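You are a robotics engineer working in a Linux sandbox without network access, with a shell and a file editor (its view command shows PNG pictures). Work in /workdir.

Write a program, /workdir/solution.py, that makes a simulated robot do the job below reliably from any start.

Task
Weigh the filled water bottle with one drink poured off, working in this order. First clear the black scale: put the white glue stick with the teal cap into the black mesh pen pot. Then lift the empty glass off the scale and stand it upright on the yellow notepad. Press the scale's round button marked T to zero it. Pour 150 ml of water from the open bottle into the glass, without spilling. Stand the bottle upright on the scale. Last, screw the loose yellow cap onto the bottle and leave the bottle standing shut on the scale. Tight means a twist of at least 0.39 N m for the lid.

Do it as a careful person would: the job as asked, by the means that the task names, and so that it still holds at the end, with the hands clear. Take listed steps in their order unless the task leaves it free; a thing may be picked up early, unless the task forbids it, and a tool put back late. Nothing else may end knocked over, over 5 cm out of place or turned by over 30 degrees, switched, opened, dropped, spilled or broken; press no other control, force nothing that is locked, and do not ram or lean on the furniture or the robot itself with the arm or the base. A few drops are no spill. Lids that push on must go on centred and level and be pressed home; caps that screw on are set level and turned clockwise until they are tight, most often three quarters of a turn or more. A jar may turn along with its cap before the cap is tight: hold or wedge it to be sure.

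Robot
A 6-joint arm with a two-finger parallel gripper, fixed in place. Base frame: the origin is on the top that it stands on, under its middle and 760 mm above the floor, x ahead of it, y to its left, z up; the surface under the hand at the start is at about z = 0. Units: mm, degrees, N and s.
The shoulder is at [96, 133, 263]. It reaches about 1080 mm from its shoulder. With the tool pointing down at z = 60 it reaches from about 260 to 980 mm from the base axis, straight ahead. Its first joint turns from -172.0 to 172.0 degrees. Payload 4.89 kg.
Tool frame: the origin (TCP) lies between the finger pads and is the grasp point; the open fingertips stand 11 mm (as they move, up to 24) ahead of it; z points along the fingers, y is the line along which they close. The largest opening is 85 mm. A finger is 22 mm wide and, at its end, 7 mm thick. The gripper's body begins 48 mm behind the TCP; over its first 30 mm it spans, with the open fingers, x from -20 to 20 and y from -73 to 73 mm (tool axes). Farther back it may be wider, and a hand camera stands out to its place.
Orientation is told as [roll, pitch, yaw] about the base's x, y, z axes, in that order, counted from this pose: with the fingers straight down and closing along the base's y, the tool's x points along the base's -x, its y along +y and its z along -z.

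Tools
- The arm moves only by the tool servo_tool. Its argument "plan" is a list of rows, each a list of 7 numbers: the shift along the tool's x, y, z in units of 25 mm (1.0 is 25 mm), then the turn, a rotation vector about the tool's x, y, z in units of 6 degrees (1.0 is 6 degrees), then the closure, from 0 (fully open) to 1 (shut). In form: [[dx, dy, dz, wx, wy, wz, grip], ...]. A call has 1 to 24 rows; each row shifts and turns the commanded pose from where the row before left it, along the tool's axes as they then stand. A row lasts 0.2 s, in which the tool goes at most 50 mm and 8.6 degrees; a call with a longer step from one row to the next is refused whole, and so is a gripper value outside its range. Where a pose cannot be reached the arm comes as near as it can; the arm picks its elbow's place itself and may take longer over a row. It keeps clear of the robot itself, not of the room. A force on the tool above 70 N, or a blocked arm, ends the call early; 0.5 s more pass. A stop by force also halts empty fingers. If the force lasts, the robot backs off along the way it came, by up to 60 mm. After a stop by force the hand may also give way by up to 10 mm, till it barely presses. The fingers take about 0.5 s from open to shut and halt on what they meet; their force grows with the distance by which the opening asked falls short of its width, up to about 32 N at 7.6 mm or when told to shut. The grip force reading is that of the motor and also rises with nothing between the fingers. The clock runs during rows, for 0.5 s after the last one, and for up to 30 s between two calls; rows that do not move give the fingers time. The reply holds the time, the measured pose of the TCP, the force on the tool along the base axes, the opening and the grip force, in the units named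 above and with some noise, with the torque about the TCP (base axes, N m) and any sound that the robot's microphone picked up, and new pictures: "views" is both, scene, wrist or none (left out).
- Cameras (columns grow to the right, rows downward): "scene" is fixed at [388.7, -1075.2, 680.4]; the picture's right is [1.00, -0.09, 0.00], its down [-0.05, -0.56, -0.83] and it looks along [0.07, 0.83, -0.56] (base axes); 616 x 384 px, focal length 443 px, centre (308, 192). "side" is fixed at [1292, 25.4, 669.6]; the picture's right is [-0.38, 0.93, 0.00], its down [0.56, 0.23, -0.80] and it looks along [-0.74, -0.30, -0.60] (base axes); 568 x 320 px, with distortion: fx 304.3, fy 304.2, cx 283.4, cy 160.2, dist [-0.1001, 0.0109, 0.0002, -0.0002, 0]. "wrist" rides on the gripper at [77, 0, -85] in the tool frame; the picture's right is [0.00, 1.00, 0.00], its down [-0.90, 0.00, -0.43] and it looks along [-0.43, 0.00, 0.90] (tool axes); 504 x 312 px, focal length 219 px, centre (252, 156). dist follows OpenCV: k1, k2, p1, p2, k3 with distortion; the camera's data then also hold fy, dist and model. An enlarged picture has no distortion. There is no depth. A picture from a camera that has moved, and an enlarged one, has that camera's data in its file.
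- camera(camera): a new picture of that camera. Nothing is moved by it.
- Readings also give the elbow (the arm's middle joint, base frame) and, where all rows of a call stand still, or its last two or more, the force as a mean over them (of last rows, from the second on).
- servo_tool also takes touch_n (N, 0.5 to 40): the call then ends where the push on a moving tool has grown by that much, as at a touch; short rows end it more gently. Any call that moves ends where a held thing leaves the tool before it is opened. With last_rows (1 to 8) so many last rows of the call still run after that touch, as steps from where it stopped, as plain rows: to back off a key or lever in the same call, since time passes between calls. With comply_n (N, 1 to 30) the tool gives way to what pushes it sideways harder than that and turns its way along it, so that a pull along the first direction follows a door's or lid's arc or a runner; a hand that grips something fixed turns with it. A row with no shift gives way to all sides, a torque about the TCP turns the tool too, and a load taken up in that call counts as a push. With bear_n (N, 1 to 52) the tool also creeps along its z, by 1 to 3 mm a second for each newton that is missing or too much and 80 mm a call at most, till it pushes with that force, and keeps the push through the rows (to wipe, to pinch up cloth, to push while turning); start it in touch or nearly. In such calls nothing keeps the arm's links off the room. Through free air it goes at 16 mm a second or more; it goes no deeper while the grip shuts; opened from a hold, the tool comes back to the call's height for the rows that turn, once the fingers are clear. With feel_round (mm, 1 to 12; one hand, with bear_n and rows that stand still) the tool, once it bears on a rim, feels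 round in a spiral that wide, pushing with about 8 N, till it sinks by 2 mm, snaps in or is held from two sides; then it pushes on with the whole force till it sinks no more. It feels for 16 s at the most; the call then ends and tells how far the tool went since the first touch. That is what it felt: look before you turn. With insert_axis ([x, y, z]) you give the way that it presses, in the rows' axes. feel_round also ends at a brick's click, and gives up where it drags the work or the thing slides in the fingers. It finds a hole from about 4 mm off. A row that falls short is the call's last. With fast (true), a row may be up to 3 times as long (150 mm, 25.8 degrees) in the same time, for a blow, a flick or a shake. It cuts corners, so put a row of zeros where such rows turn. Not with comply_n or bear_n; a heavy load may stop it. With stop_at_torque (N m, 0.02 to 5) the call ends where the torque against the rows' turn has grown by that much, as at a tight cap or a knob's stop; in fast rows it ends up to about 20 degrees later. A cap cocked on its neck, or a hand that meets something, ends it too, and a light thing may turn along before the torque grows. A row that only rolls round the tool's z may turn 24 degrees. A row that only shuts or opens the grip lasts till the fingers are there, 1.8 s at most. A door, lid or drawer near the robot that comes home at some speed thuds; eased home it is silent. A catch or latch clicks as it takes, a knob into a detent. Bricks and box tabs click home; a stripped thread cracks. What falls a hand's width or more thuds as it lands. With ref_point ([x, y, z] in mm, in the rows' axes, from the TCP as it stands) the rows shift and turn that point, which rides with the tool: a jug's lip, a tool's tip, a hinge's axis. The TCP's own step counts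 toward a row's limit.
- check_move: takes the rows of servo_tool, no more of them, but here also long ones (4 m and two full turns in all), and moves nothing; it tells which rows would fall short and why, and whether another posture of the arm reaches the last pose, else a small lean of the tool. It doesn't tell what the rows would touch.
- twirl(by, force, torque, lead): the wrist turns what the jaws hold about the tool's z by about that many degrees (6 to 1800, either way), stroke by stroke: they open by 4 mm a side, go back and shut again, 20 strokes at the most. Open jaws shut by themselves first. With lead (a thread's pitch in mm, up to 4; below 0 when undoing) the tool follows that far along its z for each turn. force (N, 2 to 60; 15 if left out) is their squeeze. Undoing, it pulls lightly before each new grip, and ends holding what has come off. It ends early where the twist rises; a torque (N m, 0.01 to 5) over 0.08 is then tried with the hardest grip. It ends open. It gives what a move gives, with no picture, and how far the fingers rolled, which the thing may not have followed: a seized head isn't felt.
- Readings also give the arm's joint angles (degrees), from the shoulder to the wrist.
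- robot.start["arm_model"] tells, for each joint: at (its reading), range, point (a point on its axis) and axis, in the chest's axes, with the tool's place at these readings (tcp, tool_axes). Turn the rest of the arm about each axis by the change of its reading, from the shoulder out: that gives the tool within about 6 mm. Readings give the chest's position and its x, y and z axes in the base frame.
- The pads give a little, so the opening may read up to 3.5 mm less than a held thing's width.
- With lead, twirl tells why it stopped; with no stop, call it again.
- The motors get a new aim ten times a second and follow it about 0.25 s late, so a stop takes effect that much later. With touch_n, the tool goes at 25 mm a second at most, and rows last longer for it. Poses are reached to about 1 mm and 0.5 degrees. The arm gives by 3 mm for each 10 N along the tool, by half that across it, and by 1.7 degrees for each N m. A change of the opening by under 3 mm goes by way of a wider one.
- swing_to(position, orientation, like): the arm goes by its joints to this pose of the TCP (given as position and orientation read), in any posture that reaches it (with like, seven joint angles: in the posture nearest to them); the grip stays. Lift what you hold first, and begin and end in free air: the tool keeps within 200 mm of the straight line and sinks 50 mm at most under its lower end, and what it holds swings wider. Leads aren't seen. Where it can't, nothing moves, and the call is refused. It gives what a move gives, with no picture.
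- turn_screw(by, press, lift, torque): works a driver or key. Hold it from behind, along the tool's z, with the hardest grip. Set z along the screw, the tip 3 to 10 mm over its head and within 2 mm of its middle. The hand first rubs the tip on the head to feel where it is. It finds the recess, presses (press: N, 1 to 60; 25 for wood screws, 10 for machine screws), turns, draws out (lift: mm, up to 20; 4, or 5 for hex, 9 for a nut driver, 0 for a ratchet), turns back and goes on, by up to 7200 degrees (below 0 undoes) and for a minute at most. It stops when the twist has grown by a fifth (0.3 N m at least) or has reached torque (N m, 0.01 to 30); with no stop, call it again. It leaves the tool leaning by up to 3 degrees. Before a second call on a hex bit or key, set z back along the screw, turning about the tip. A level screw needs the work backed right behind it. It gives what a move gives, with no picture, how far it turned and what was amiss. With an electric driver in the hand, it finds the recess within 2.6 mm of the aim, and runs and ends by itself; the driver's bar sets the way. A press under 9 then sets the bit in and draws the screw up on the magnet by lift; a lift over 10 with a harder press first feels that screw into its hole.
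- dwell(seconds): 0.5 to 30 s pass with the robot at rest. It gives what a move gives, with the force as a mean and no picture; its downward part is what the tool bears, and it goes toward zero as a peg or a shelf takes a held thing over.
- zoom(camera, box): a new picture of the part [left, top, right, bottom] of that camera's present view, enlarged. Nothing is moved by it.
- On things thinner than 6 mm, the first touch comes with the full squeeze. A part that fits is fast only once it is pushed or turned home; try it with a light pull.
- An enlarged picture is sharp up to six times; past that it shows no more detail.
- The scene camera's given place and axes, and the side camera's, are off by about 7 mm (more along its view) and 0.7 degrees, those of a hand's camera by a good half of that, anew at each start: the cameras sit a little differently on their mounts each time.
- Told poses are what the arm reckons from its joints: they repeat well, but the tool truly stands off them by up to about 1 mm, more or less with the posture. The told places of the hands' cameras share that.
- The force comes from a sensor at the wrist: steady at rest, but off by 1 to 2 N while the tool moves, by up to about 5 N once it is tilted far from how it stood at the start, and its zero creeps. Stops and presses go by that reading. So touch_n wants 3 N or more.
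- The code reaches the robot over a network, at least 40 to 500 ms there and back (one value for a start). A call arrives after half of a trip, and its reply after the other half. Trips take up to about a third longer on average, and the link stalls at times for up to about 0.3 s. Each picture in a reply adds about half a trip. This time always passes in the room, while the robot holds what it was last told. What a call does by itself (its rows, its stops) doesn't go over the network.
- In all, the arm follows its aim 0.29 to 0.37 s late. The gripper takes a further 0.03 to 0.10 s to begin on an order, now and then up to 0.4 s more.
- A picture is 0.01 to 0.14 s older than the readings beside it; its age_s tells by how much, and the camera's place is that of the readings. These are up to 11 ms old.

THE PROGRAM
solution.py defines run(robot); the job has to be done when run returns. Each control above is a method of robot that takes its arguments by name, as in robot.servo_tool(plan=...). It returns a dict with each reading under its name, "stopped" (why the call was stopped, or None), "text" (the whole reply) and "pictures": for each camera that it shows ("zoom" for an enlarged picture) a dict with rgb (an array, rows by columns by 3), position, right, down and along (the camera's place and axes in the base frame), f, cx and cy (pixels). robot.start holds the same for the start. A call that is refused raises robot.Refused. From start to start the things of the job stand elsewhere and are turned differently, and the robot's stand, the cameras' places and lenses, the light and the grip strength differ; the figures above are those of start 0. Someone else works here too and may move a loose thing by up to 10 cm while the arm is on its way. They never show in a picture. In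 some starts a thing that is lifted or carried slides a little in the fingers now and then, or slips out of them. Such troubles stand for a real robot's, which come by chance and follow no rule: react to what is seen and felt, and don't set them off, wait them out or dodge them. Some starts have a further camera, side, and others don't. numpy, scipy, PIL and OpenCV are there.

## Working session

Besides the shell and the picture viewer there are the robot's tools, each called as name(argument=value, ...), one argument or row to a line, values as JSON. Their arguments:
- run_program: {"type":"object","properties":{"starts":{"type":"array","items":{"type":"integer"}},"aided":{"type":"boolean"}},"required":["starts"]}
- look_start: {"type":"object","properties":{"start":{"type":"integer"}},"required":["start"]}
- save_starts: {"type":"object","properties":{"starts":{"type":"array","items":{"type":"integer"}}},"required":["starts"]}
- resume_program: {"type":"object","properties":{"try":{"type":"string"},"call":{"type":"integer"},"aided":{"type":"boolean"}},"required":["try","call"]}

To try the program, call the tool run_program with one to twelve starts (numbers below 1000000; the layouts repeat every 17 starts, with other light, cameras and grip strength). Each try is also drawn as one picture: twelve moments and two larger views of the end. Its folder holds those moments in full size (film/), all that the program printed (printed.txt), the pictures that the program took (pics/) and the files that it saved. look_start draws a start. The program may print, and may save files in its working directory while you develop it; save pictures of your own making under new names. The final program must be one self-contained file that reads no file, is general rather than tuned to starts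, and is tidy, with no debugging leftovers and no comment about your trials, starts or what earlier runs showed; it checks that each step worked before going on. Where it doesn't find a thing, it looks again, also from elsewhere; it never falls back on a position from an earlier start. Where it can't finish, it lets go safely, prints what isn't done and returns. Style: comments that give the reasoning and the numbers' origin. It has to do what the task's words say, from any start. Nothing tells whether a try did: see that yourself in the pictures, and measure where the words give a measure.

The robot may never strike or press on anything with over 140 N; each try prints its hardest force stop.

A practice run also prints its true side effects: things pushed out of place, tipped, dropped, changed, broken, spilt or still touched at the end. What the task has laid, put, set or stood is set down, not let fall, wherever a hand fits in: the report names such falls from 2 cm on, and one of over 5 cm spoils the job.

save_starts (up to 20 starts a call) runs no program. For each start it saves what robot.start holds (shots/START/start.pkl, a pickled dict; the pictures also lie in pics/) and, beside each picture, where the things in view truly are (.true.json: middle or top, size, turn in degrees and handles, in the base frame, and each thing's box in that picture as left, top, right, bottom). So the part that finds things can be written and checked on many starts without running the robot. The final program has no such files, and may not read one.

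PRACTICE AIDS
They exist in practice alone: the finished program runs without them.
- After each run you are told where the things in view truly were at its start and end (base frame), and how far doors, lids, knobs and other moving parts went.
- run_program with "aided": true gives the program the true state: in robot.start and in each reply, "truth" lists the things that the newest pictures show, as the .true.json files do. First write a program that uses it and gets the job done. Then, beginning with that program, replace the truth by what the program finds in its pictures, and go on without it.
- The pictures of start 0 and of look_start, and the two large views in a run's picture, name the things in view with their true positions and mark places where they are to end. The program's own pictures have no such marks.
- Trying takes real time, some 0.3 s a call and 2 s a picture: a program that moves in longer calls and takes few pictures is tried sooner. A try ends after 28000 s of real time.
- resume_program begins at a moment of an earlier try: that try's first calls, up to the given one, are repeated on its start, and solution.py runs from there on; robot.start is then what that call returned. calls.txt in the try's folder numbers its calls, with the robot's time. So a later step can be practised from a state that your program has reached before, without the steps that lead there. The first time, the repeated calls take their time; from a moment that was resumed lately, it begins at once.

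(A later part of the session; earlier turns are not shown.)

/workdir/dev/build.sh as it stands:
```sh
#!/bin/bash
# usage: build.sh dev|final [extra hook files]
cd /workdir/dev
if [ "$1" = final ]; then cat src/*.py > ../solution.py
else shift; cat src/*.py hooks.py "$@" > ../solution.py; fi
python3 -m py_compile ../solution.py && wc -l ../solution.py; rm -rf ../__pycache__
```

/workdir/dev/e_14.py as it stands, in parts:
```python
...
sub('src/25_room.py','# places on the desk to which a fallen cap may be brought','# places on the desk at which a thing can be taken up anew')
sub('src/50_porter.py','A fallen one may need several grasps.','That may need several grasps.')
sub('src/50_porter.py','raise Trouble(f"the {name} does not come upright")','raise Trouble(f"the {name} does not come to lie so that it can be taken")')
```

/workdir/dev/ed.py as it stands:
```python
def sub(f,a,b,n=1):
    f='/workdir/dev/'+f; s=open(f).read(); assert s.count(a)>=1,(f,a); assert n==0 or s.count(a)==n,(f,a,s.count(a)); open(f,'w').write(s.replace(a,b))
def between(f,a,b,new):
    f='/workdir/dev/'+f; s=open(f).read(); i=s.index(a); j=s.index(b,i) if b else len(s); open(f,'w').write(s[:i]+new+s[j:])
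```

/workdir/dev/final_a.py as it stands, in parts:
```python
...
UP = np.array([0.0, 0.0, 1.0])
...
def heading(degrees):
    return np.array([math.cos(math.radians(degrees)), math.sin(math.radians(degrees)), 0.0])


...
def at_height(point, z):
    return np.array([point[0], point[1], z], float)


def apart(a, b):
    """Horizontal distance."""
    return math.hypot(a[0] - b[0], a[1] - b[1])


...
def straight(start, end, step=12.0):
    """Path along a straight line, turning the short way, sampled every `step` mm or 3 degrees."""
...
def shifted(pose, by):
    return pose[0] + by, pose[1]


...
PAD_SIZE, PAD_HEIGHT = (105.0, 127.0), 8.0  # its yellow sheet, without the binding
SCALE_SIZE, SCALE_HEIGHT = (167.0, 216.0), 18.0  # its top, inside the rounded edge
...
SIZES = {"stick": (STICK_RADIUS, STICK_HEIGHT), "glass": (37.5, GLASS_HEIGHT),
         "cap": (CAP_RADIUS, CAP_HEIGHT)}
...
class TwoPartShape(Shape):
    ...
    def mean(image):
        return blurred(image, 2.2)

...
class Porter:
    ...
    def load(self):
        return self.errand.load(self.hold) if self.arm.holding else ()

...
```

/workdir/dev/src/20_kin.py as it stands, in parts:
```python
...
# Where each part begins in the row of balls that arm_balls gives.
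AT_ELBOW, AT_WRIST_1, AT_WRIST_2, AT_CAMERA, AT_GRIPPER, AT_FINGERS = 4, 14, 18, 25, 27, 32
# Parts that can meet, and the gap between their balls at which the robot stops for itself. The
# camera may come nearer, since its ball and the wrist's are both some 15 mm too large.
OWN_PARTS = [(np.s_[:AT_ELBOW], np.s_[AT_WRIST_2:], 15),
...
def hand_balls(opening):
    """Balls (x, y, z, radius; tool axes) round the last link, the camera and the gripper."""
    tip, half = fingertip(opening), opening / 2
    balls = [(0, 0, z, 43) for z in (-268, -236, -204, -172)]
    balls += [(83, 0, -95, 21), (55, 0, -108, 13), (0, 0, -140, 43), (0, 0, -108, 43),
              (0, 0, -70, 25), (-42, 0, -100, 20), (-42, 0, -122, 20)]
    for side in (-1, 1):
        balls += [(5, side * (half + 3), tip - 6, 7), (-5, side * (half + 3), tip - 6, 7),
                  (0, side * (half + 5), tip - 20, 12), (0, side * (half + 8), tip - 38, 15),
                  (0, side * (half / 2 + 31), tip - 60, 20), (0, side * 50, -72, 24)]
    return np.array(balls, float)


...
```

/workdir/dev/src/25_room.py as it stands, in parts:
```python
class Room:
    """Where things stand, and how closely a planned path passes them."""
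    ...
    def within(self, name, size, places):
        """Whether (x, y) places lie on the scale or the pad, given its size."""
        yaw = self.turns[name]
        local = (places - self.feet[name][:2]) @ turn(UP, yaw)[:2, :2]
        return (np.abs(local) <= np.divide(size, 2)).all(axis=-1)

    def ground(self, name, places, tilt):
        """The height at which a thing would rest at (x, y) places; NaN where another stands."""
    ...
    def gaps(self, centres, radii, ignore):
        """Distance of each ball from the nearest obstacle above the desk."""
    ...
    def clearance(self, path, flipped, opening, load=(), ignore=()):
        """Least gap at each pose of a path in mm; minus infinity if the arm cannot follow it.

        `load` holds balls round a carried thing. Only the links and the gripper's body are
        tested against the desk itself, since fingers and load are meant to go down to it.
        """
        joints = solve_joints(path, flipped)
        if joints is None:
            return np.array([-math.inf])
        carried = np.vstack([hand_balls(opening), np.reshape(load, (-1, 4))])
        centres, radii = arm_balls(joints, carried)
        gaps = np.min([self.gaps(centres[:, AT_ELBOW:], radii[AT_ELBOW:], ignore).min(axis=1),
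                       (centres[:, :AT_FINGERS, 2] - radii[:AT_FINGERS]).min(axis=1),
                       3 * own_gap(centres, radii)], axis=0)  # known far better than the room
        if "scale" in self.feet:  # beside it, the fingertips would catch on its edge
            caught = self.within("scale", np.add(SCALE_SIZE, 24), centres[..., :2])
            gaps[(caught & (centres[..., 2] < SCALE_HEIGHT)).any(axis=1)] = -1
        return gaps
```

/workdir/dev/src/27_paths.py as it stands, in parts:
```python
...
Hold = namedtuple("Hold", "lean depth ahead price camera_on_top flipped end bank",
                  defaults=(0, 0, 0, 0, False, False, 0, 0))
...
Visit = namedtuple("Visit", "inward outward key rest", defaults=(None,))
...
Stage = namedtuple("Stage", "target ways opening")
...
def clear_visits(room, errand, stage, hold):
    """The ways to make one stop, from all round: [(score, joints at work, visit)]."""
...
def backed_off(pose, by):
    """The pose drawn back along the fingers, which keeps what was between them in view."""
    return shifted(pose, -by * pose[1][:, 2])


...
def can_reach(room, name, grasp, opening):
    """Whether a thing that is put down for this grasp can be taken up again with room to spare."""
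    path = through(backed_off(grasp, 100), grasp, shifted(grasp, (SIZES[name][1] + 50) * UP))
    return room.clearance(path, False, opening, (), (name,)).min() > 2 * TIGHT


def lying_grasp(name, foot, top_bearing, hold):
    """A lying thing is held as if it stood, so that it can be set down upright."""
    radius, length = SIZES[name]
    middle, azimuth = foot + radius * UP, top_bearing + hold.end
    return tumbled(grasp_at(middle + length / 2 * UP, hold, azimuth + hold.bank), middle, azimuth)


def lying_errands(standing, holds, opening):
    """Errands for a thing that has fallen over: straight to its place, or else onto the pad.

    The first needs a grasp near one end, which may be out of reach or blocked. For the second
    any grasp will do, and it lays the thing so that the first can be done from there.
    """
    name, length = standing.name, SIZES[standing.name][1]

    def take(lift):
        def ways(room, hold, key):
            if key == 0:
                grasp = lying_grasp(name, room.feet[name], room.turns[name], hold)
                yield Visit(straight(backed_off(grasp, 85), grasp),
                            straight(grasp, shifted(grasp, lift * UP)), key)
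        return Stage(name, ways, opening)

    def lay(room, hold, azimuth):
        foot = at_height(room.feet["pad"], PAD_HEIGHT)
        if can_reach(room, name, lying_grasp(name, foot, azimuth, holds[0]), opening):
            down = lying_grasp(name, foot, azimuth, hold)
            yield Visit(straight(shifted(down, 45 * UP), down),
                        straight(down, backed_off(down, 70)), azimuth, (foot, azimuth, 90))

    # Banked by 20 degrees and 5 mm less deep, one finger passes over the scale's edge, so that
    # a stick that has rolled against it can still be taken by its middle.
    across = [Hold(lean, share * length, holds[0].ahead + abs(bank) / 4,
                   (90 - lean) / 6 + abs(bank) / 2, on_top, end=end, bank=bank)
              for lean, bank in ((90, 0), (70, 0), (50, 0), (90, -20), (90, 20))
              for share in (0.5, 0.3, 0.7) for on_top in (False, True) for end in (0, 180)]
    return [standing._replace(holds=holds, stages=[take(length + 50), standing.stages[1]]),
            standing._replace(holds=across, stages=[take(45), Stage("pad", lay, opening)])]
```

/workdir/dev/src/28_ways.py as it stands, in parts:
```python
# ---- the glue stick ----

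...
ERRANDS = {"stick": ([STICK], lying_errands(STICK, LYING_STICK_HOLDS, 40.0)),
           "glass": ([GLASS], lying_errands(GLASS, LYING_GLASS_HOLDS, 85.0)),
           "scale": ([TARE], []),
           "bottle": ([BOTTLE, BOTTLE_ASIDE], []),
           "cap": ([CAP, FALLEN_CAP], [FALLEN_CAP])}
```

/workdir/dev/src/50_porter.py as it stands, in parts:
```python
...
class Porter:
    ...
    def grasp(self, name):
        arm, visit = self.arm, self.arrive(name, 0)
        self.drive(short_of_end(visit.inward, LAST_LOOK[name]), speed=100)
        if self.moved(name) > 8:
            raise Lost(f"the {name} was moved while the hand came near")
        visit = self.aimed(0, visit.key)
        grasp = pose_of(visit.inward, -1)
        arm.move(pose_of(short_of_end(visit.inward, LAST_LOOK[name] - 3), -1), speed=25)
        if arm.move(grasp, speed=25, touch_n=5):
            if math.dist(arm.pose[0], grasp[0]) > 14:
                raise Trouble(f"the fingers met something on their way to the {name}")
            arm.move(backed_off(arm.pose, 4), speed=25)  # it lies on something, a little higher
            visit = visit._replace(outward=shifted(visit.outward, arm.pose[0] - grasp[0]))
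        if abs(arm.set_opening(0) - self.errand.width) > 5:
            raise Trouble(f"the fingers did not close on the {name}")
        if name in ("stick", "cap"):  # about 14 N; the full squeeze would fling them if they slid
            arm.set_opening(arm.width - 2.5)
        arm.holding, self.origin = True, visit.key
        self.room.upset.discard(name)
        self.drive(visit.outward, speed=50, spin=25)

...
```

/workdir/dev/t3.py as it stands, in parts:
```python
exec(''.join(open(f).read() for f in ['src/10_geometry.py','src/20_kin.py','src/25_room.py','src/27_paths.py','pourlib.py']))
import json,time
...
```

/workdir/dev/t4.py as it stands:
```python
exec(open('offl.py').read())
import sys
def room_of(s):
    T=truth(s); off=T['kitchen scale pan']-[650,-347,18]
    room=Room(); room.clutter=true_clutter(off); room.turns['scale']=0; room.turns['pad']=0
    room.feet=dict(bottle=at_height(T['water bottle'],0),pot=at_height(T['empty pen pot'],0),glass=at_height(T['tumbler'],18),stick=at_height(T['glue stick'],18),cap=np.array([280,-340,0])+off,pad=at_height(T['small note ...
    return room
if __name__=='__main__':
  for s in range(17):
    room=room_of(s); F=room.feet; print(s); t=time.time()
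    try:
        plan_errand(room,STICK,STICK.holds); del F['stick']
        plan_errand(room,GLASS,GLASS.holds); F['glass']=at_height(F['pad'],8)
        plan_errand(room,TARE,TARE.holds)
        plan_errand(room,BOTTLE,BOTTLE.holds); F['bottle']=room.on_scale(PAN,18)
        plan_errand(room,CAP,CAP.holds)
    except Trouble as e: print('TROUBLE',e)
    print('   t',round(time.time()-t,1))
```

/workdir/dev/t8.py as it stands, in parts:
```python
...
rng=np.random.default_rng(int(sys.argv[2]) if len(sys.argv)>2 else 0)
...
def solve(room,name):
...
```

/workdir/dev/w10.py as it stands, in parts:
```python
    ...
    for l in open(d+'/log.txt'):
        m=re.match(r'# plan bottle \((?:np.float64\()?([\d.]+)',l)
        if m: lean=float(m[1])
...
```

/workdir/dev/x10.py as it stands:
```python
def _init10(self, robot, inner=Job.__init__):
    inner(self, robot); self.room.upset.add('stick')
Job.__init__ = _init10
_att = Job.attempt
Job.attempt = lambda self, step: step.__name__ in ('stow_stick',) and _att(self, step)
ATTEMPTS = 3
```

```bash
cd /workdir/dev; cat > t33.py <<'EOF'
exec(open('offl.py').read())
room=Room(); room.clutter=cKDTree(np.load('../runs/035_start211/clutter.npy'))
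room.feet=dict(scale=np.array([648.5,-365.5,0]),pad=np.array([875.2,-147.6,0]),pot=np.array([923.3,-376.7,0]),bottle=np.array([359.2,-367.1,0]),glass=np.array([607.7,-379.3,18]),stick=np.array([746.5,-463.8,0]),cap=np.array([278.4,-339.1,0]))
room.turns=dict(scale=0,pad=3,stick=256); room.tilts={k:0 for k in room.feet}; room.tilts['stick']=90
e=ERRANDS['stick'][1][1]
for h in e.holds:
    if h.lean<90: continue
    v=next(e.stages[0].ways(room,h,0))
    g=room.clearance(v.inward,False,40,(),('stick',))
    print(tuple(np.round(h,0)),np.round(g[[0,-1]],1), len(clear_visits(room,e,e.stages[1],h)))
EOF
python3 t33.py | sed 's/np.float64//g'
```

```text
((90.0), (48.0), (20.0), (0.0), (0.0), (0.0), (0.0), (0.0)) [74.6 -1. ] 2
((90.0), (48.0), (20.0), (0.0), (0.0), (0.0), (180.0), (0.0)) [74.6 -1. ] 2
((90.0), (48.0), (20.0), (0.0), (1.0), (0.0), (0.0), (0.0)) [74.6 -1. ] 2
((90.0), (48.0), (20.0), (0.0), (1.0), (0.0), (180.0), (0.0)) [74.6 -1. ] 2
((90.0), (29.0), (20.0), (0.0), (0.0), (0.0), (0.0), (0.0)) [82.4 -1. ] 2
((90.0), (29.0), (20.0), (0.0), (0.0), (0.0), (180.0), (0.0)) [69.2 -1. ] 1
((90.0), (29.0), (20.0), (0.0), (1.0), (0.0), (0.0), (0.0)) [82.4 -1. ] 2
((90.0), (29.0), (20.0), (0.0), (1.0), (0.0), (180.0), (0.0)) [69.2 -1. ] 1
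((90.0), (68.0), (20.0), (0.0), (0.0), (0.0), (0.0), (0.0)) [69.2 -1. ] 1
((90.0), (68.0), (20.0), (0.0), (0.0), (0.0), (180.0), (0.0)) [82.4 -1. ] 2
((90.0), (68.0), (20.0), (0.0), (1.0), (0.0), (0.0), (0.0)) [69.2 -1. ] 1
((90.0), (68.0), (20.0), (0.0), (1.0), (0.0), (180.0), (0.0)) [82.4 -1. ] 2
((90.0), (48.0), (25.0), (10.0), (0.0), (0.0), (0.0), (-20.0)) [-inf -inf] 1
((90.0), (48.0), (25.0), (10.0), (0.0), (0.0), (180.0), (-20.0)) [29.2 -1. ] 1
((90.0), (48.0), (25.0), (10.0), (1.0), (0.0), (0.0), (-20.0)) [-inf -inf] 1
((90.0), (48.0), (25.0), (10.0), (1.0), (0.0), (180.0), (-20.0)) [29.2 -1. ] 1
((90.0), (29.0), (25.0), (10.0), (0.0), (0.0), (0.0), (-20.0)) [-inf -inf] 1
((90.0), (29.0), (25.0), (10.0), (0.0), (0.0), (180.0), (-20.0)) [21.5 -1. ] 1
((90.0), (29.0), (25.0), (10.0), (1.0), (0.0), (0.0), (-20.0)) [-inf -inf] 1
((90.0), (29.0), (25.0), (10.0), (1.0), (0.0), (180.0), (-20.0)) [21.5 -1. ] 1
((90.0), (68.0), (25.0), (10.0), (0.0), (0.0), (0.0), (-20.0)) [-inf -inf] 1
((90.0), (68.0), (25.0), (10.0), (0.0), (0.0), (180.0), (-20.0)) [40.2 -1. ] 1
((90.0), (68.0), (25.0), (10.0), (1.0), (0.0), (0.0), (-20.0)) [-inf -inf] 1
((90.0), (68.0), (25.0), (10.0), (1.0), (0.0), (180.0), (-20.0)) [40.2 -1. ] 1
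((90.0), (48.0), (25.0), (10.0), (0.0), (0.0), (0.0), (20.0)) [29.2 -1. ] 1
((90.0), (48.0), (25.0), (10.0), (0.0), (0.0), (180.0), (20.0)) [-inf -inf] 1
((90.0), (48.0), (25.0), (10.0), (1.0), (0.0), (0.0), (20.0)) [29.2 -1. ] 1
((90.0), (48.0), (25.0), (10.0), (1.0), (0.0), (180.0), (20.0)) [-inf -inf] 1
((90.0), (29.0), (25.0), (10.0), (0.0), (0.0), (0.0), (20.0)) [40.2 -1. ] 1
((90.0), (29.0), (25.0), (10.0), (0.0), (0.0), (180.0), (20.0)) [-inf -inf] 1
((90.0), (29.0), (25.0), (10.0), (1.0), (0.0), (0.0), (20.0)) [40.2 -1. ] 1
((90.0), (29.0), (25.0), (10.0), (1.0), (0.0), (180.0), (20.0)) [-inf -inf] 1
((90.0), (68.0), (25.0), (10.0), (0.0), (0.0), (0.0), (20.0)) [21.5 -1. ] 1
((90.0), (68.0), (25.0), (10.0), (0.0), (0.0), (180.0), (20.0)) [-inf -inf] 1
((90.0), (68.0), (25.0), (10.0), (1.0), (0.0), (0.0), (20.0)) [21.5 -1. ] 1
((90.0), (68.0), (25.0), (10.0), (1.0), (0.0), (180.0), (20.0)) [-inf -inf] 1
```

```bash
cd /workdir/runs; for d in */; do if [ -f $d/log.txt ] && grep -q 'saw stick.*tilt' $d/log.txt; then echo "$d inj=$(grep -c 'INJECT stick' $d/log.txt) $(grep 'saw stick.*tilt' $d/log.txt | head -1 | cut -c13-80) pot $(grep 'saw pot' $d/log.txt | head -1 | cut -c11-35) none=$(grep -c 'no clear way to handle the stick' $d/log.txt) steps=$(grep -c STEP $d/log.txt)"; fi; done; for d in 033*; do echo $d; cat $d/printed.txt | sort | uniq -c; done
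```

```text
022_start0/ inj=1 [784.8, -182.6, 0.0] belief 1.25 tilt 90 turn 314.68 err [-1.2, -1.6 pot [916.5, -444.7, 0.0] beli none=0 steps=6
022_start1/ inj=1 [867.1, -447.3, 0.0] belief 1.21 tilt 90 turn 320.79 err [-0.9, 0.7, pot [950.0, -426.3, 0.0] beli none=0 steps=6
022_start2/ inj=1 [661.4, -352.6, 18.0] belief 1.41 tilt 90 turn 252.26 err [-0.6, -1. pot [933.8, -311.5, 0.0] beli none=0 steps=6
022_start3/ inj=1 [935.9, -263.2, 0.0] belief 1.69 tilt 90 turn 370.07 err [-3.1, -1.2 pot [994.3, -388.6, 0.0] beli none=0 steps=6
022_start5/ inj=1 [746.6, -221.2, 0.0] belief 1.38 tilt 90 turn 100.78 err [0.6, -1.1, pot [1057.5, -284.3, 0.0] bel none=0 steps=6
022_start7/ inj=1 [823.7, -319.9, 0.0] belief 1.62 tilt 90 turn 122.04 err [-0.3, 0.1, pot [924.4, -374.4, 0.0] beli none=0 steps=6
024_start19/ inj=1 [577.3, -317.6, 18.0] belief 1.34 tilt 90 turn 194.68 err [-0.7, 0.4 pot [936.9, -315.2, 0.0] beli none=0 steps=6
024_start31/ inj=1 [712.7, -179.2, 0.0] belief 1.56 tilt 90 turn 121.22 err [0.7, -0.2, pot [1026.8, -346.0, 0.0] bel none=0 steps=6
024_start4/ inj=1 [861.3, -444.4, 0.0] belief 1.49 tilt 90 turn 273.28 err [0.3, -1.4, pot [1070.1, -379.2, 0.0] bel none=0 steps=6
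035_start211/ inj=0 [746.5, -463.8, 0.0] belief 1.4 tilt 90 turn 256.03 err [-1.5, -2.8, pot [923.4, -376.5, 0.0] beli none=3 steps=1
033_start204
      1 All done.
033_start205
      1 All done.
033_start206
      1 All done.
033_start207
      1 All done.
      1 Trouble: the glass did not come to rest on the pad
033_start208
      1 All done.
033_start209
      1 Not done: the glass onto the notepad; zeroing the scale; pouring 150 ml; the bottle onto the scale; screwing the cap tight
      1 Trouble: the glass did not come to rest on the pad
      9 Trouble: there is no clear way to handle the glass
033_start210
      1 All done.
      1 Trouble: what was held has left the fingers
033_start211
      1 Not done: the glue stick into the pen pot; the glass onto the notepad; zeroing the scale; pouring 150 ml; the bottle onto the scale; screwing the cap tight
      1 Trouble: the fingers did not close on the stick
      8 Trouble: there is no clear way to handle the stick
      1 Trouble: what was held has left the fingers
```

```bash
cd /workdir/dev; cat > e_19.py <<'EOF'
from ed import *
between('src/27_paths.py','''    # Banked by 20''','''    return [standing._replace(holds=holds''','''    # A stick that has rolled against the scale leaves no room for a finger. Held 10 mm less deep,
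    # or 5 mm with the hand banked, it lets that finger pass over the scale's edge.
    across = [Hold(lean, share * length, holds[0].ahead + less, (90 - lean) / 6 + 2 * less,
                   on_top, end=end, bank=bank)
              for lean, bank, less in ((90, 0, 0), (70, 0, 0), (50, 0, 0),
                                       (90, -20, 5), (90, 20, 5), (90, 0, 10))
              for share in (0.5, 0.3, 0.7) for on_top in (False, True) for end in (0, 180)]
''')
sub('src/50_porter.py','self.errand.width) > 5','self.errand.width) > 8')
EOF
python3 e_19.py; python3 t33.py | sed 's/np.float64//g' | tail -12; ./build.sh dev x10.py
```

```text
((90.0), (48.0), (30.0), (20.0), (0.0), (0.0), (0.0), (0.0)) [79.8 50.9] 2
((90.0), (48.0), (30.0), (20.0), (0.0), (0.0), (180.0), (0.0)) [79.8 50.9] 2
((90.0), (48.0), (30.0), (20.0), (1.0), (0.0), (0.0), (0.0)) [79.8 50.9] 2
((90.0), (48.0), (30.0), (20.0), (1.0), (0.0), (180.0), (0.0)) [79.8 50.9] 2
((90.0), (29.0), (30.0), (20.0), (0.0), (0.0), (0.0), (0.0)) [87.2 60.2] 1
((90.0), (29.0), (30.0), (20.0), (0.0), (0.0), (180.0), (0.0)) [74.7 44.2] 1
((90.0), (29.0), (30.0), (20.0), (1.0), (0.0), (0.0), (0.0)) [87.2 60.2] 1
((90.0), (29.0), (30.0), (20.0), (1.0), (0.0), (180.0), (0.0)) [74.7 44.2] 1
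((90.0), (68.0), (30.0), (20.0), (0.0), (0.0), (0.0), (0.0)) [74.7 44.2] 1
((90.0), (68.0), (30.0), (20.0), (0.0), (0.0), (180.0), (0.0)) [87.2 60.2] 1
((90.0), (68.0), (30.0), (20.0), (1.0), (0.0), (0.0), (0.0)) [74.7 44.2] 1
((90.0), (68.0), (30.0), (20.0), (1.0), (0.0), (180.0), (0.0)) [87.2 60.2] 1
2094 ../solution.py
```

resume_program(
  try="033_start211",
  call=288,
  aided=true,
)

```text
start 211: the program ran to its end; ended at 661 s after 121 calls; force stops 0; side effects: none; picture: runs/036_start211/film.png
truly, at the start (base frame, mm): glue stick middle [683.0, -389.0, 67.0], turned -39.0 degrees; empty pen pot middle [924.0, -375.0, 49.0], turned -180.0 degrees; tumbler middle [610.0, -379.0, 64.0], turned 83.0 degrees; small notepad middle [875.0, -135.0, 4.0], turned 3.0 degrees; kitchen scale tare button middle [705.0, -451.0, 19.0], slid to -0.0 (shut 0.0, open 2.0); water bottle middle [360.0, -368.0, 107.0], turned 141.0 degrees; kitchen scale pan top [650.0, -347.0, 18.0], turned 0.0 degrees; purple flower stamp middle [421.0, -8.0, 26.0], turned 75.0 degrees; thank you stamp middle [465.0, -120.0, 35.0], turned -27.0 degrees; blue moon stamp middle [369.0, 8.0, 26.0], turned 50.0 degrees; stamp tray middle [370.0, 0.0, 9.0], turned 0.0 degrees; orange sun stamp middle [317.0, -8.0, 26.0], turned 25.0 degrees; well done stamp middle [460.0, -190.0, 35.0], turned 14.0 degrees
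truly, at the end (base frame, mm): glue stick middle [920.0, -369.0, 53.0], turned -171.0 degrees; empty pen pot middle [924.0, -374.0, 49.0], turned -179.0 degrees; tumbler middle [610.0, -379.0, 64.0], turned 83.0 degrees; small notepad middle [875.0, -135.0, 4.0], turned 3.0 degrees; kitchen scale tare button middle [705.0, -451.0, 19.0], slid to -0.0 (shut 0.0, open 2.0); water bottle middle [360.0, -368.0, 107.0], turned 141.0 degrees; kitchen scale pan top [650.0, -347.0, 18.0], turned 0.0 degrees; sticky notes middle [1000.0, -185.0, 5.0], turned -17.0 degrees; kitchen scale middle [650.0, -365.0, 9.0], turned 0.0 degrees; spray bottle trigger middle [1172.0, -102.0, 225.0], turned to -0.0 degrees (shut 0.0, open 20.0); sponge middle [1150.0, -190.0, 16.0]; blank sheet middle [675.0, -85.0, 0.0], its own corners [[570.0, -233.0, 0.0], [780.0, -234.0, 0.0], [780.0, 63.0, 0.0], [570.0, 63.0, 0.0]], 100% lying open; spray bottle middle [1190.0, -70.0, 135.0], turned 60.0 degrees; desk lamp middle [1031.0, 50.0, 228.0], turned -55.0 degrees
truly, parts that move: kitchen scale tare button slides from 0 (shut) to 2 (open) mm: -0 at the start, -0 to -0 on the way, -0 at the end; spray bottle trigger turns from 0 (shut) to 20 (open) degrees: -0 at the start, -0 to -0 on the way, -0 at the end
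Trouble: the fingers did not close on the stick
Not done: the glass onto the notepad; zeroing the scale; pouring 150 ml; the bottle onto the scale; screwing the cap tight
```

```bash
cd /workdir/runs/036_start211; grep -v 'picture\|saw \(scale\|pad\|pot\|bottle\|glass\|cap\)' log.txt | cut -c1-190 | awk '/plan stick/{p=1} p' | grep -v ' 510\| sv  [0-9]* p [0-9.,-]*,4[0-9][0-9]\.' | head -80
```

```text
# plan stick none
# plan stick (90, 29.099999999999998, 30.0, 20.0, False, False, 0) [0, -110] (array([ 875.11424, -147.632  ,    8.     ]), -110, 90)
39 529.3 sv  13 p 741.3,-483.8,127.6 o 0.2,-0.1,-104.4 F 0.3,0.4,-0.1 M -0.02,0.05,-0.05 w 40.0 0.0
# saw stick [747.0, -461.3, 0.0] belief 1.46 tilt 90 turn 255.07 err [-1.0, -0.3, 0.0]
42 531.7 sv  6 p 742.1,-480.2,82.3 o -0.3,-0.3,-104.9 F -0.4,0.2,-0.1 M -0.01,-0.06,-0.04 w 40.0 0.1
# saw stick [747.0, -460.2, 0.0] belief 1.47 tilt 90 turn 254.55 err [-1.0, 0.8, 0.0]
45 533.9 sv  4 p 741.8,-478.3,79.8 o 0.2,0.4,-105.4 F 0,0.3,0 M -0.02,-0.02,-0.02 w 40.0 0.1
46 536.8 sv touch_n=5 11 p 742,-479,42.6 o 0.3,-0.1,-105.4 F -0.7,0.1,0.8 M 0.02,-0.07,-0.04 w 40.0 0.1
47 538.0 sv  1 p 743,-479.5,47.5 o 0.3,-0.1,-105.4 F -0.15,0.69,7.64 M 0.13,-0.12,-0.05 w 0.0 34.5
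#   moved glue stick [748.0, -461.0, 12.0] -> [754.0, -463.0, 12.0] tilt 90 yaw -15.0
# TROUBLE Trouble the fingers did not close on the stick
48 539.5 sv  1 p 742.8,-479.4,47.4 o 0.3,0,-105.4 F 0.09,0.2,0.16 M 0.01,0.06,-0.03 w 40.0 0.0
#   moved glue stick [754.0, -463.0, 12.0] -> [789.0, -473.0, 13.0] tilt 90 yaw 165.0
49 542.4 sv  11 p 741.7,-479.2,132.1 o 0.3,-0.1,-105.4 F -0.5,0,-0.7 M 0.03,-0.05,-0.04 w 40.0 0.0
51 543.6 sv  1 p 741.6,-479.3,132.1 o 0.2,-0.1,-105.4 F -0.25,0.06,-0.6 M 0.04,-0.03,-0.04 w 84.9 0.1
52 547.9 sv  18 p 747.2,-421.4,349.7 o 0.1,0.2,-21.4 F -0.5,0.2,-0.1 M -0.02,-0.05,-0.03 w 84.9 0.0
59 557.5 sv  5 p 515.5,-342.7,425 o 0.2,0.3,89.8 F 0.1,0,-0.1 M 0.05,0.02,-0.04 w 84.9 0.1
67 566.5 sv  15 p 341.3,-314.1,425 o 0,0,0.1 F -0.5,0.1,0.1 M -0.01,-0.03,-0.04 w 84.9 0.0
# teal False
# saw stick [790.8, -475.7, 0.0] belief 1.38 tilt 90 turn 255.81 err [-0.2, -1.7, 4.0]
# plan stick none
# plan stick (90, 29.099999999999998, 20.0, 0.0, False, False, 0) [0, -110] (array([ 874.9472, -147.5456,    8.    ]), -110, 90)
76 584.5 sv  1 p 719.6,-247.1,424 o -0.2,-0.2,-89.9 F -0.62,0.13,-0.1 M 0,-0.09,-0.03 w 40.0 0.1
77 588.0 sv  14 p 785.7,-494.8,117.4 o 0.2,0.1,-104.3 F 0,-0.2,0.3 M 0.06,0.02,-0.03 w 40.0 0.0
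# saw stick [790.9, -473.0, 0.0] belief 1.54 tilt 90 turn 254.53 err [-0.1, 1.0, 4.0]
80 590.4 sv  6 p 785.2,-492.3,72.8 o -0.3,-0.1,-105.5 F -0.1,0.3,0.1 M -0.03,0.01,-0.02 w 40.0 0.0
# saw stick [790.6, -472.0, 0.0] belief 1.44 tilt 90 turn 253.81 err [-0.4, 2.0, 4.0]
83 592.4 sv  4 p 785.6,-491.2,69.7 o 0.2,0.1,-106 F 0,-0.1,0.3 M 0.04,0,-0.03 w 40.0 0.1
84 595.3 sv touch_n=5 11 p 785.6,-490,31.6 o 0.2,0.1,-106.5 F 0.1,0.2,0.6 M 0,0.05,-0.06 w 40.0 0.1
85 596.4 sv  1 p 785.6,-490,31.8 o 0.2,0.1,-106.5 F -0.26,0.12,0.62 M 0.04,0.01,-0.06 w 24.8 44.0
86 597.2 sv  1 p 785.6,-490,31.8 o 0.2,0.1,-106.5 F -0.19,-0.03,0.41 M 0,0.02,-0.06 w 24.8 11.1
87 599.5 sv  8 p 785.1,-490.9,77.4 o -0.3,-0.1,-106 F 0.4,0.7,-0.5 M -0.1,0.07,-0.05 w 24.8 11.6
88 603.2 sv  15 p 868.8,-165.5,84.6 o 0,-0.1,-109.9 F 0,-0.2,-0.3 M 0.05,0.01,-0.03 w 24.8 11.8
89 604.7 sv  4 p 868.6,-165.8,70.9 o 0,-0.1,-109.9 F -0.4,-0.1,-0.3 M 0.01,-0.04,-0.03 w 24.8 11.4
90 607.2 sv touch_n=3.5 9 p 868.7,-165.5,48.3 o 0.3,0.1,-110.3 F -0.2,0.3,-0.2 M -0.01,0,-0.04 w 24.8 11.5
91 609.6 sv touch_n=3.5 13 p 869,-165.7,39.5 o 0.3,0.1,-110.3 F -0.2,0.1,0.5 M 0.02,-0.05,-0.02 w 24.8 11.6 | stopped in row 9: the force on the tool changed by as much as was asked; the com
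# touch -0.9
92 610.7 sv  1 p 869,-165.7,39.4 o -0.2,-0.1,-110.3 F 0.17,-0.09,0.3 M 0.01,0.08,-0.02 w 40.0 0.0
93 613.2 sv  9 p 867.5,-166.5,110.8 o 0.3,0.1,-109.8 F -0.1,0.1,-0.4 M 0.01,0,-0.05 w 40.0 0.0
# plan stick (55, 2, 20.0, 1.6666666666666667, False, False, 0) [0, -60] None
94 614.2 sv  1 p 867.5,-166.5,110.6 o 0.3,0.1,-109.8 F -0.09,0.25,-0.32 M -0.04,0,-0.06 w 40.0 0.0
95 616.5 sv  8 p 838.9,-247.8,106.2 o 0,34.9,-110 F -0.5,0.2,1.4 M -0.12,-0.01,-0.15 w 40.0 0.0
# saw stick [874.6, -150.4, 8.0] belief 1.63 tilt 90 turn -109.97 err [-0.4, -1.4, 4.0]
98 618.9 sv  6 p 846.8,-225.6,69.8 o -0.1,34.9,-110 F 0.1,-0.8,1.4 M 0,0.05,-0.05 w 40.0 0.0
# saw stick [874.1, -151.1, 8.0] belief 1.64 tilt 90 turn -109.8 err [-0.9, -2.1, 4.0]
101 620.9 sv  4 p 846.6,-225.8,67.1 o -0.3,35.3,-110.1 F -0.2,-0.4,1.4 M -0.06,0.03,-0.1 w 40.0 0.1
102 623.8 sv touch_n=5 11 p 854.9,-205.6,36.8 o -0.1,34.9,-110 F -0.4,0.1,1.3 M -0.11,0,-0.14 w 40.0 0.0
103 624.9 sv  1 p 854.9,-205.6,36.8 o -0.1,34.9,-110 F -0.39,-0.17,1.46 M -0.15,0.03,-0.14 w 24.8 43.7
104 626.4 sv  1 p 854.9,-205.6,36.7 o -0.1,34.9,-110 F -0.41,-0.18,1.33 M -0.04,0,-0.11 w 24.8 11.8
105 630.7 sv  18 p 853.8,-206.1,183.4 o 0.4,35,-109.3 F -0.2,-0.2,0 M -0.03,-0.01,-0.12 w 24.8 11.6
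106 634.6 sv  16 p 865.5,-212.3,228.2 o 13.2,-2.4,-81.4 F -0.2,0.1,-0.2 M 0.02,-0.03,-0.03 w 24.8 11.7
107 638.5 sv  16 p 819.2,-195,244 o 0.6,-55,-60.5 F 0.1,0.4,-1.5 M 0.02,-0.03,-0.1 w 24.8 11.4
#   held glue stick [36.8, 0.1, 48.6] tilt 3
110 643.9 sv  22 p 908.9,-351.9,140 o -0.6,-55.2,-59.6 F 0.5,0.2,-2.5 M -0.04,-0.07,-0.12 w 24.8 11.0
111 646.4 sv touch_n=3.5 9 p 909,-352,118.8 o -0.2,-54.7,-59.9 F 0.2,0.8,-1.7 M -0.01,-0.02,-0.11 w 24.8 11.4
112 649.0 sv touch_n=3.5 14 p 909.3,-353.3,111 o 0.6,-55.1,-60.2 F -0.1,-0.2,-0.8 M 0.03,-0.12,-0.04 w 24.8 10.8 | stopped in row 11: the force on the tool changed by as much as was asked; t
# touch 0.53
113 650.1 sv  1 p 909.2,-352.5,111.1 o 0.6,-55.1,-60.2 F 0.44,-0.3,-1.11 M -0.02,-0.03,-0.16 w 36.0 0.0
#   moved glue stick [920.0, -368.0, 53.0] -> [920.0, -369.0, 53.0] tilt 0 yaw -171.0
114 652.6 sv  9 p 909.3,-352.3,180.6 o -0.2,-54.8,-60 F 0.1,0.9,-2.1 M -0.1,-0.09,-0.14 w 36.0 0.0
# teal True
116 654.2 sv  1 p 909.3,-352.3,180.7 o -0.2,-54.8,-60 F -0.12,0.49,-2.26 M -0.08,-0.14,-0.08 w 40.0 0.0
117 657.1 sv  11 p 872.7,-288.7,232.1 o -0.2,-54.9,-60 F 0.6,0.1,-2.2 M -0.04,-0.07,-0.13 w 40.0 0.0
119 660.7 dw seconds=3  p 872.6,-288.9,232.1 o -0.2,-54.8,-60 F 0.61,0.17,-2.04 M -0.04,-0.06,-0.13 w 40.0 0.0
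# END {'stick': ([920.0, -369.0, 53.0], 0), 'pot': ([924.0, -374.0, 49.0], 0), 'glass': ([610.0, -379.0, 64.0], 0), 'pad': ([875.0, -135.0, 4.0], 0), 'bottle': ([360.0, -368.0, 107.0], 0), '
```

```bash
cd /workdir/dev; cat > t34.py <<'EOF'
# which lying-stick variants gain what
exec(open('t8.py').read().split("for s in range(17)")[0])
from collections import Counter
import pickle
name='stick'; r,l=SIZES[name]
e0,e1=ERRANDS['stick'][1]
def H(lean,bank,less,shares): return [Hold(lean, share*l, 20+less, 0, on_top, end=end, bank=bank) for share in shares for on_top in (False,True) for end in (0,180)]
V={}
for sh,shares in (('m',(0.5,0.3,0.7)),('e',(0.12,0.88))):
    for lean in (90,70,50): V[f'{lean}{sh}']=H(lean,0,0,shares)
    for b in (20,35):
        for lean in (90,60): V[f'{lean}b{b}{sh}']=H(lean,b,b/4,shares)+H(lean,-b,b/4,shares)
    V[f'high{sh}']=H(90,0,10,shares)
out=[]
for s in range(int(sys.argv[3]),17,2):
  for k in range(16):
    room=room_of(s); F=room.feet; room.tilts={k:0 for k in F}; room.turns.pop('stick',None)
    a,b=F['stick'].copy(),F['pot']
    while True:
        p=a+(b-a)*rng.uniform(0.1,0.9)+rng.normal(0,35,3); p[2]=0; az=rng.uniform(-180,180); way=heading(az+90)
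        def free(p):
            P=np.array([p+heading(az)*t*(l/2-6) for t in np.linspace(-1,1,7)])
            if room.gaps(P+r*UP,r,(name,)).min()<0: return min(('pot','bottle','glass','cap'),key=lambda k:apart(F[k],p))
            if room.within('scale',np.add(SCALE_SIZE,29),P[:,:2]).any(): return 'scale'
            if p[1]<F['scale'][1]-115: return 'edge'
        if free(p): continue
        for _ in range(int(rng.exponential(25))+1):
            hit=free(p+2*way)
            if hit: break
            p=p+2*way
        if hit!='edge': break
    if hit=='scale' and k%3==0:
        az=90 if abs(p[0]-F['scale'][0])>83 else 0
        c=at_height(F['scale'],0)
        while free(p)=='scale': p=p+(p-c)/np.linalg.norm(p-c)
        for _ in range(100):
            q=p-(p-c)/np.linalg.norm(p-c)
            if free(q): break
            p=q
    F[name]=at_height(p,room.ground(name,p[None,:2],90)[0]); room.turns[name]=az; room.tilts[name]=90
    direct=_pe(room,e0,e0.holds) is not None
    takes={k for k,hs in V.items() if any(clear_visits(room,e1,e1.stages[0],h) for h in hs)}
    full={k for k in takes if _pe(room,e1,V[k])}
    out.append((s,hit,np.round(p),round(az),direct,takes,full))
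pickle.dump(out,open(f'/tmp/t34_{sys.argv[3]}.pkl','wb'))
EOF
(timeout 570 python3 t34.py stick 0 0 > a.out 2>&1 & timeout 570 python3 t34.py stick 1 1 > b.out 2>&1; wait); cat a.out b.out
cat > t35.py <<'EOF'
import pickle
from collections import Counter
D=pickle.load(open('/tmp/t34_0.pkl','rb'))+pickle.load(open('/tmp/t34_1.pkl','rb'))
print(len(D),Counter(d[1] for d in D))
for idx,lab in ((6,'full'),(5,'take only')):
    left=[d for d in D if not d[4] and not d[idx]&{'90m','70m','50m'}]
    print(lab,'unsolved',len(left),Counter(d[1] for d in left))
    while left:
        c=Counter(k for d in left for k in d[idx])
        if not c: break
        print('  ',c.most_common(7)); k=c.most_common(1)[0][0]; left=[d for d in left if k not in d[idx]]
    print('  left',len(left),Counter(d[1] for d in left))
    if idx==5:
        for d in left: print(d[:4])
EOF
python3 t35.py
```

```text
272 Counter({None: 154, 'scale': 61, 'pot': 57})
full unsolved 86 Counter({'scale': 39, 'pot': 29, None: 18})
   [('60b20e', 30), ('highe', 28), ('90b20e', 26), ('60b20m', 26), ('90b20m', 23), ('highm', 23), ('60b35e', 19)]
   [('90b35m', 4), ('90b20e', 3), ('90b35e', 3), ('90b20m', 3), ('60b35m', 3), ('60b35e', 3), ('highe', 3)]
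   [('highe', 3), ('highm', 2), ('90e', 1), ('60b20m', 1), ('90b20e', 1), ('90b20m', 1)]
   [('60b20m', 1)]
  left 48 Counter({'pot': 29, 'scale': 10, None: 9})
take only unsolved 81 Counter({'scale': 38, 'pot': 27, None: 16})
   [('90b20e', 44), ('60b35e', 44), ('highe', 42), ('60b20e', 38), ('60b20m', 38), ('60b35m', 36), ('90b20m', 31)]
   [('60b35e', 12), ('highe', 11), ('60b20e', 9), ('90b35e', 8), ('60b35m', 6), ('highm', 6), ('70e', 5)]
   [('highe', 7), ('90b35e', 4), ('highm', 3), ('60b20e', 3), ('70e', 2), ('60b20m', 2), ('90e', 2)]
   [('90b35e', 4), ('70e', 1), ('60b20m', 1), ('60b20e', 1), ('90b35m', 1), ('60b35m', 1)]
   [('70e', 1), ('60b20m', 1), ('60b20e', 1)]
   [('60b20m', 1), ('60b20e', 1)]
   [('60b20e', 1)]
  left 11 Counter({'pot': 5, 'scale': 3, None: 3})
(8, 'scale', array([ 749., -393.,    0.]), 90)
(8, 'scale', array([ 751., -401.,    0.]), 87)
(8, 'pot', array([ 766., -408.,    0.]), -91)
(8, 'scale', array([ 758., -406.,    0.]), 101)
(8, 'pot', array([ 810., -437.,    0.]), -11)
(8, None, array([ 764., -394.,    0.]), -94)
(8, 'pot', array([ 766., -389.,    0.]), -94)
(16, None, array([ 709., -325.,    0.]), 80)
(15, 'pot', array([ 763., -402.,    0.]), -75)
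(15, 'pot', array([ 777., -416.,    0.]), -50)
(15, None, array([1055., -458.,    0.]), -89)
```

```bash
cd /workdir/dev; cat > e_20.py <<'EOF'
from ed import *
between('src/27_paths.py','''    """Errands for a thing that has fallen over''','''    name, length = standing.name''','''    """Errands for a thing that has fallen over: straight to its place, or else into the open.

    The first needs a grasp near one end, which may be out of reach or blocked. For the second
    any grasp will do, and it lays the thing so that the first can be done from there.
    """
''')
between('src/27_paths.py','''    def lay(room''','''# ---- the glue''' if False else None,'''    def lay(room, hold, azimuth):
        for index, foot in enumerate([at_height(room.feet["pad"], PAD_HEIGHT), *room.spares]):
            if can_reach(room, name, lying_grasp(name, foot, azimuth, holds[0]), opening):
                down = lying_grasp(name, foot, azimuth, hold._replace(bank=0))
                yield Visit(straight(shifted(down, 45 * UP), down),
                            straight(down, backed_off(down, 70)), (azimuth, index),
                            (foot, azimuth, 90))

    # A banked hand leans away from a tall neighbour, or lifts one finger over the scale's edge.
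    # It goes less deep, to keep the other finger off the desk; the pads just reach the axis.
    across = [Hold(lean, share * length, holds[0].ahead + abs(bank) / 5,
                   (90 - lean) / 6 + abs(bank) / 2 + 10 * abs(share - 0.5), on_top, False, end, bank)
              for lean, bank in ((90, 0), (70, 0), (50, 0), *itertools.product((90, 70), (-22, 22)))
              for share in (0.12, 0.3, 0.5, 0.7, 0.88)
              for on_top in (False, True) for end in (0, 180)]
    return [standing._replace(holds=holds, stages=[take(length + 50), standing.stages[1]]),
            standing._replace(holds=across, stages=[take(45), Stage("spare place", lay, opening)])]


''')
sub('src/50_porter.py','self.errand.width) > 8','self.errand.width) > 5')
between('src/25_room.py','''        if "scale" in self.feet:  # beside''','''        return gaps
''','''        if "scale" in self.feet:  # beside it, the fingertips would catch on its edge
            tips = centres[:, AT_FINGERS:][:, radii[AT_FINGERS:] == TIP_RADIUS]
            caught = self.within("scale", np.add(SCALE_SIZE, 24), tips[..., :2])
            gaps[(caught & (tips[..., 2] - TIP_RADIUS < SCALE_HEIGHT)).any(axis=1)] = -1
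''')
sub('src/20_kin.py','''        balls += [(5, side * (half + 3), tip - 6, 7), (-5, side * (half + 3), tip - 6, 7),
                  (0, side * (half + 5)''','''        balls += [(x, side * (half + 3), tip - 6, TIP_RADIUS) for x in (-5, 5)]
        balls += [(0, side * (half + 5)''')
sub('src/20_kin.py','''AT_FINGERS = 4, 14, 18, 25, 27, 32
''','''AT_FINGERS = 4, 14, 18, 25, 27, 32
TIP_RADIUS = 7.0  # of the two balls in each fingertip
''')
EOF
python3 e_20.py; tail -32 src/27_paths.py
cat > t36.py <<'EOF'
exec(open('t8.py').read().split("for s in range(17)")[0])
import pickle
from collections import Counter
D=pickle.load(open(f'/tmp/t34_{sys.argv[3]}.pkl','rb')); C=Counter()
for s,hit,p,az,direct,takes,full in D:
    if direct: C['direct']+=1; continue
    room=room_of(s); F=room.feet; room.tilts={k:0 for k in F}
    places = np.linspace(at_height(room.feet["cap"], 0), room.feet["scale"], 8)[:4]
    room.spares = places[~room.within("pad", np.add(PAD_SIZE, 70), places[:, :2])]
    F['stick']=at_height(p,room.ground('stick',p[None,:2],90)[0]); room.turns['stick']=az; room.tilts['stick']=90
    t=time.time(); r,log=solve(room,'stick'); T.append(time.time()-t); C[r]+=1
    if not r: print(s,hit,p,az,sorted(takes),log)
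print(C,np.mean(T),max(T))
EOF
(timeout 570 python3 t36.py stick 0 0 > a.out 2>&1 & timeout 570 python3 t36.py stick 1 1 > b.out 2>&1; wait); cat a.out b.out | cut -c1-200
```

```text
    The first needs a grasp near one end, which may be out of reach or blocked. For the second
    any grasp will do, and it lays the thing so that the first can be done from there.
    """
    name, length = standing.name, SIZES[standing.name][1]

    def take(lift):
        def ways(room, hold, key):
            if key == 0:
                grasp = lying_grasp(name, room.feet[name], room.turns[name], hold)
                yield Visit(straight(backed_off(grasp, 85), grasp),
                            straight(grasp, shifted(grasp, lift * UP)), key)
        return Stage(name, ways, opening)

    def lay(room, hold, azimuth):
        for index, foot in enumerate([at_height(room.feet["pad"], PAD_HEIGHT), *room.spares]):
            if can_reach(room, name, lying_grasp(name, foot, azimuth, holds[0]), opening):
                down = lying_grasp(name, foot, azimuth, hold._replace(bank=0))
                yield Visit(straight(shifted(down, 45 * UP), down),
                            straight(down, backed_off(down, 70)), (azimuth, index),
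                            (foot, azimuth, 90))

    # A banked hand leans away from a tall neighbour, or lifts one finger over the scale's edge.
    # It goes less deep, to keep the other finger off the desk; the pads just reach the axis.
    across = [Hold(lean, share * length, holds[0].ahead + abs(bank) / 5,
                   (90 - lean) / 6 + abs(bank) / 2 + 10 * abs(share - 0.5), on_top, False, end, bank)
              for lean, bank in ((90, 0), (70, 0), (50, 0), *itertools.product((90, 70), (-22, 22)))
              for share in (0.12, 0.3, 0.5, 0.7, 0.88)
              for on_top in (False, True) for end in (0, 180)]
    return [standing._replace(holds=holds, stages=[take(length + 50), standing.stages[1]]),
            standing._replace(holds=across, stages=[take(45), Stage("spare place", lay, opening)])]


6 pot [ 766. -403.    0.] -73 ['60b20e', '60b20m', '60b35e', '60b35m', '90b20e', 'highe'] []
6 pot [ 853. -373.    0.] 164 ['90b35e'] []
6 pot [ 810. -355.    0.] 158 ['60b20m', '60b35e', '60b35m', '70e', '70m', '90b20e', '90b20m', '90b35e', '90b35m', '90e', 'highe'] []
6 pot [ 772. -432.    0.] -95 ['70e'] []
8 scale [ 749. -393.    0.] 90 [] []
8 scale [ 751. -401.    0.] 87 [] []
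8 pot [ 766. -408.    0.] -91 [] []
8 pot [ 804. -329.    0.] 179 ['60b35e', '60b35m', '90b20e', '90b35e', '90b35m'] []
8 scale [ 758. -406.    0.] 101 [] []
8 scale [ 748. -441.    0.] 90 ['highe', 'highm'] []
8 None [ 843. -450.    0.] 176 ['60b35e'] []
8 pot [ 810. -437.    0.] -11 [] []
8 None [ 758. -433.    0.] 100 ['highe'] []
8 None [ 764. -394.    0.] -94 [] []
8 pot [ 766. -389.    0.] -94 [] []
12 pot [ 874. -384.    0.] -125 ['60b20m', '60b35m', '90b20e', 'highe'] []
12 scale [ 754. -454.    0.] 79 ['60b20e', '60b35e', 'highe', 'highm'] []
14 pot [ 981. -282.    0.] -96 ['60b20m', '60b35e', '60b35m', '90b20e', '90b20m', '90b35e', '90b35m'] []
16 pot [ 723. -375.    0.] -74 ['60b20e', '60b35e', '60b35m', '70e'] []
16 pot [ 743. -304.    0.] -172 ['60b20m', '60b35m', '70e', '90b20e', '90b35e', '90b35m'] []
16 pot [ 787. -297.    0.] -172 ['90b20e', '90b35m'] []
16 scale [ 701. -352.    0.] 87 ['60b20e'] []
Counter({'direct': 69, 2: 51, None: 22, 1: 2}) 3.7111051177978513 16.497949361801147
1 None [ 898. -403.    0.] -109 ['60b20e', '60b35e', '90b35e'] []
1 pot [ 884. -466.    0.] -105 ['60b20m', '60b35e', '60b35m', '90b20e', '90b20m', '90b35e', '90b35m'] []
3 pot [ 940. -398.    0.] -103 ['60b35e', '60b35m', '90b20e', '90b35e', '90b35m'] []
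3 pot [ 967. -335.    0.] -123 ['90b20e', '90b35e', '90b35m'] []
5 None [1014. -355.    0.] -62 ['60b35e', '60b35m', '90b35e', '90b35m'] []
5 pot [1010. -331.    0.] -82 ['60b35e', '90b35e', '90b35m'] []
7 pot [ 893. -329.    0.] -133 ['90b35e'] []
11 pot [ 821. -357.    0.] -139 ['60b20m', '60b35e', '60b35m', '70e', '70m', '90b20e', '90b20m', '90b35e', '90b35m', '90e', '90m', 'highe', 'highm'] []
11 pot [ 880. -442.    0.] 116 ['90b20e'] []
13 pot [ 898. -388.    0.] -99 ['60b20e', '60b20m', '60b35e', '60b35m', '90b20e', '90b20m', '90b35e', '90b35m'] []
15 pot [ 763. -402.    0.] -75 [] []
15 pot [ 769. -420.    0.] -73 ['60b35e', '60b35m', '90b20e', '90e', 'highe'] []
15 pot [ 777. -416.    0.] -50 [] []
15 pot [ 818. -422.    0.] 10 ['60b35e'] []
15 scale [ 763. -421.    0.] 90 ['highe'] []
15 pot [ 764. -426.    0.] -80 ['90e', 'highe', 'highm'] []
15 None [1055. -458.    0.] -89 [] []
15 pot [ 804. -430.    0.] -33 ['90b20e', '90b35e', '90b35m'] []
15 pot [ 796. -314.    0.] -179 ['60b35m', '90b35e', '90b35m'] []
15 pot [ 762. -417.    0.] -81 ['highe'] []
Counter({'direct': 72, 2: 36, None: 20}) 3.0160914616925374 12.282828569412231
```

```bash
cd /workdir/dev; python3 - <<'EOF'
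from ed import *
sub('src/27_paths.py','''    return [standing._replace(holds=holds, stages=[take(length + 50), standing.stages[1]]),
            standing._replace(holds=across, stages=[take(45), Stage("spare place", lay, opening)])]
''','''    aside = Stage("spare place", lay, opening)
    return [standing._replace(holds=holds, stages=[take(length + 50), standing.stages[1]]),
            standing._replace(holds=across, stages=[take(length + 20), aside])]
''')
sub('src/27_paths.py','''                   (90 - lean) / 6 + abs(bank) / 2 + 10 * abs(share - 0.5), on_top, False, end, bank)
''','''                   (90 - lean) / 6 + abs(bank) / 2 + 10 * abs(share - 0.5), on_top,
                   end=end, bank=bank)
''')
EOF
(timeout 570 python3 t36.py stick 0 0 > a.out 2>&1 & timeout 570 python3 t36.py stick 1 1 > b.out 2>&1; wait); cat a.out b.out | cut -c1-30,150-  | grep -v Counter | tr '\n' ';'; grep -h Counter a.out b.out; ./build.sh dev x10.py
```

```text
6 pot [ 766. -403.    0.] -73 ;6 pot [ 853. -373.    0.] 164 ;6 pot [ 772. -432.    0.] -95 ;8 scale [ 749. -393.    0.] 90;8 scale [ 751. -401.    0.] 87;8 pot [ 766. -408.    0.] -91 ;8 scale [ 758. -406.    0.] 10;8 scale [ 748. -441.    0.] 90;8 None [ 843. -450.    0.] 176;8 pot [ 810. -437.    0.] -11 ;8 None [ 758. -433.    0.] 100;8 None [ 764. -394.    0.] -94;8 pot [ 766. -389.    0.] -94 ;12 scale [ 754. -454.    0.] 7;16 scale [ 701. -352.    0.] 8;5 None [1014. -355.    0.] -62;5 pot [1010. -331.    0.] -82 ;7 pot [ 893. -329.    0.] -133;15 pot [ 763. -402.    0.] -75;15 pot [ 777. -416.    0.] -50;15 scale [ 763. -421.    0.] 9;15 None [1055. -458.    0.] -8;15 pot [ 762. -417.    0.] -81;Counter({'direct': 69, 2: 58, None: 15, 1: 2}) 2.8016595522562664 11.63015365600586
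Counter({'direct': 72, 2: 48, None: 8}) 2.3953073024749756 9.408966779708862
2099 ../solution.py
```

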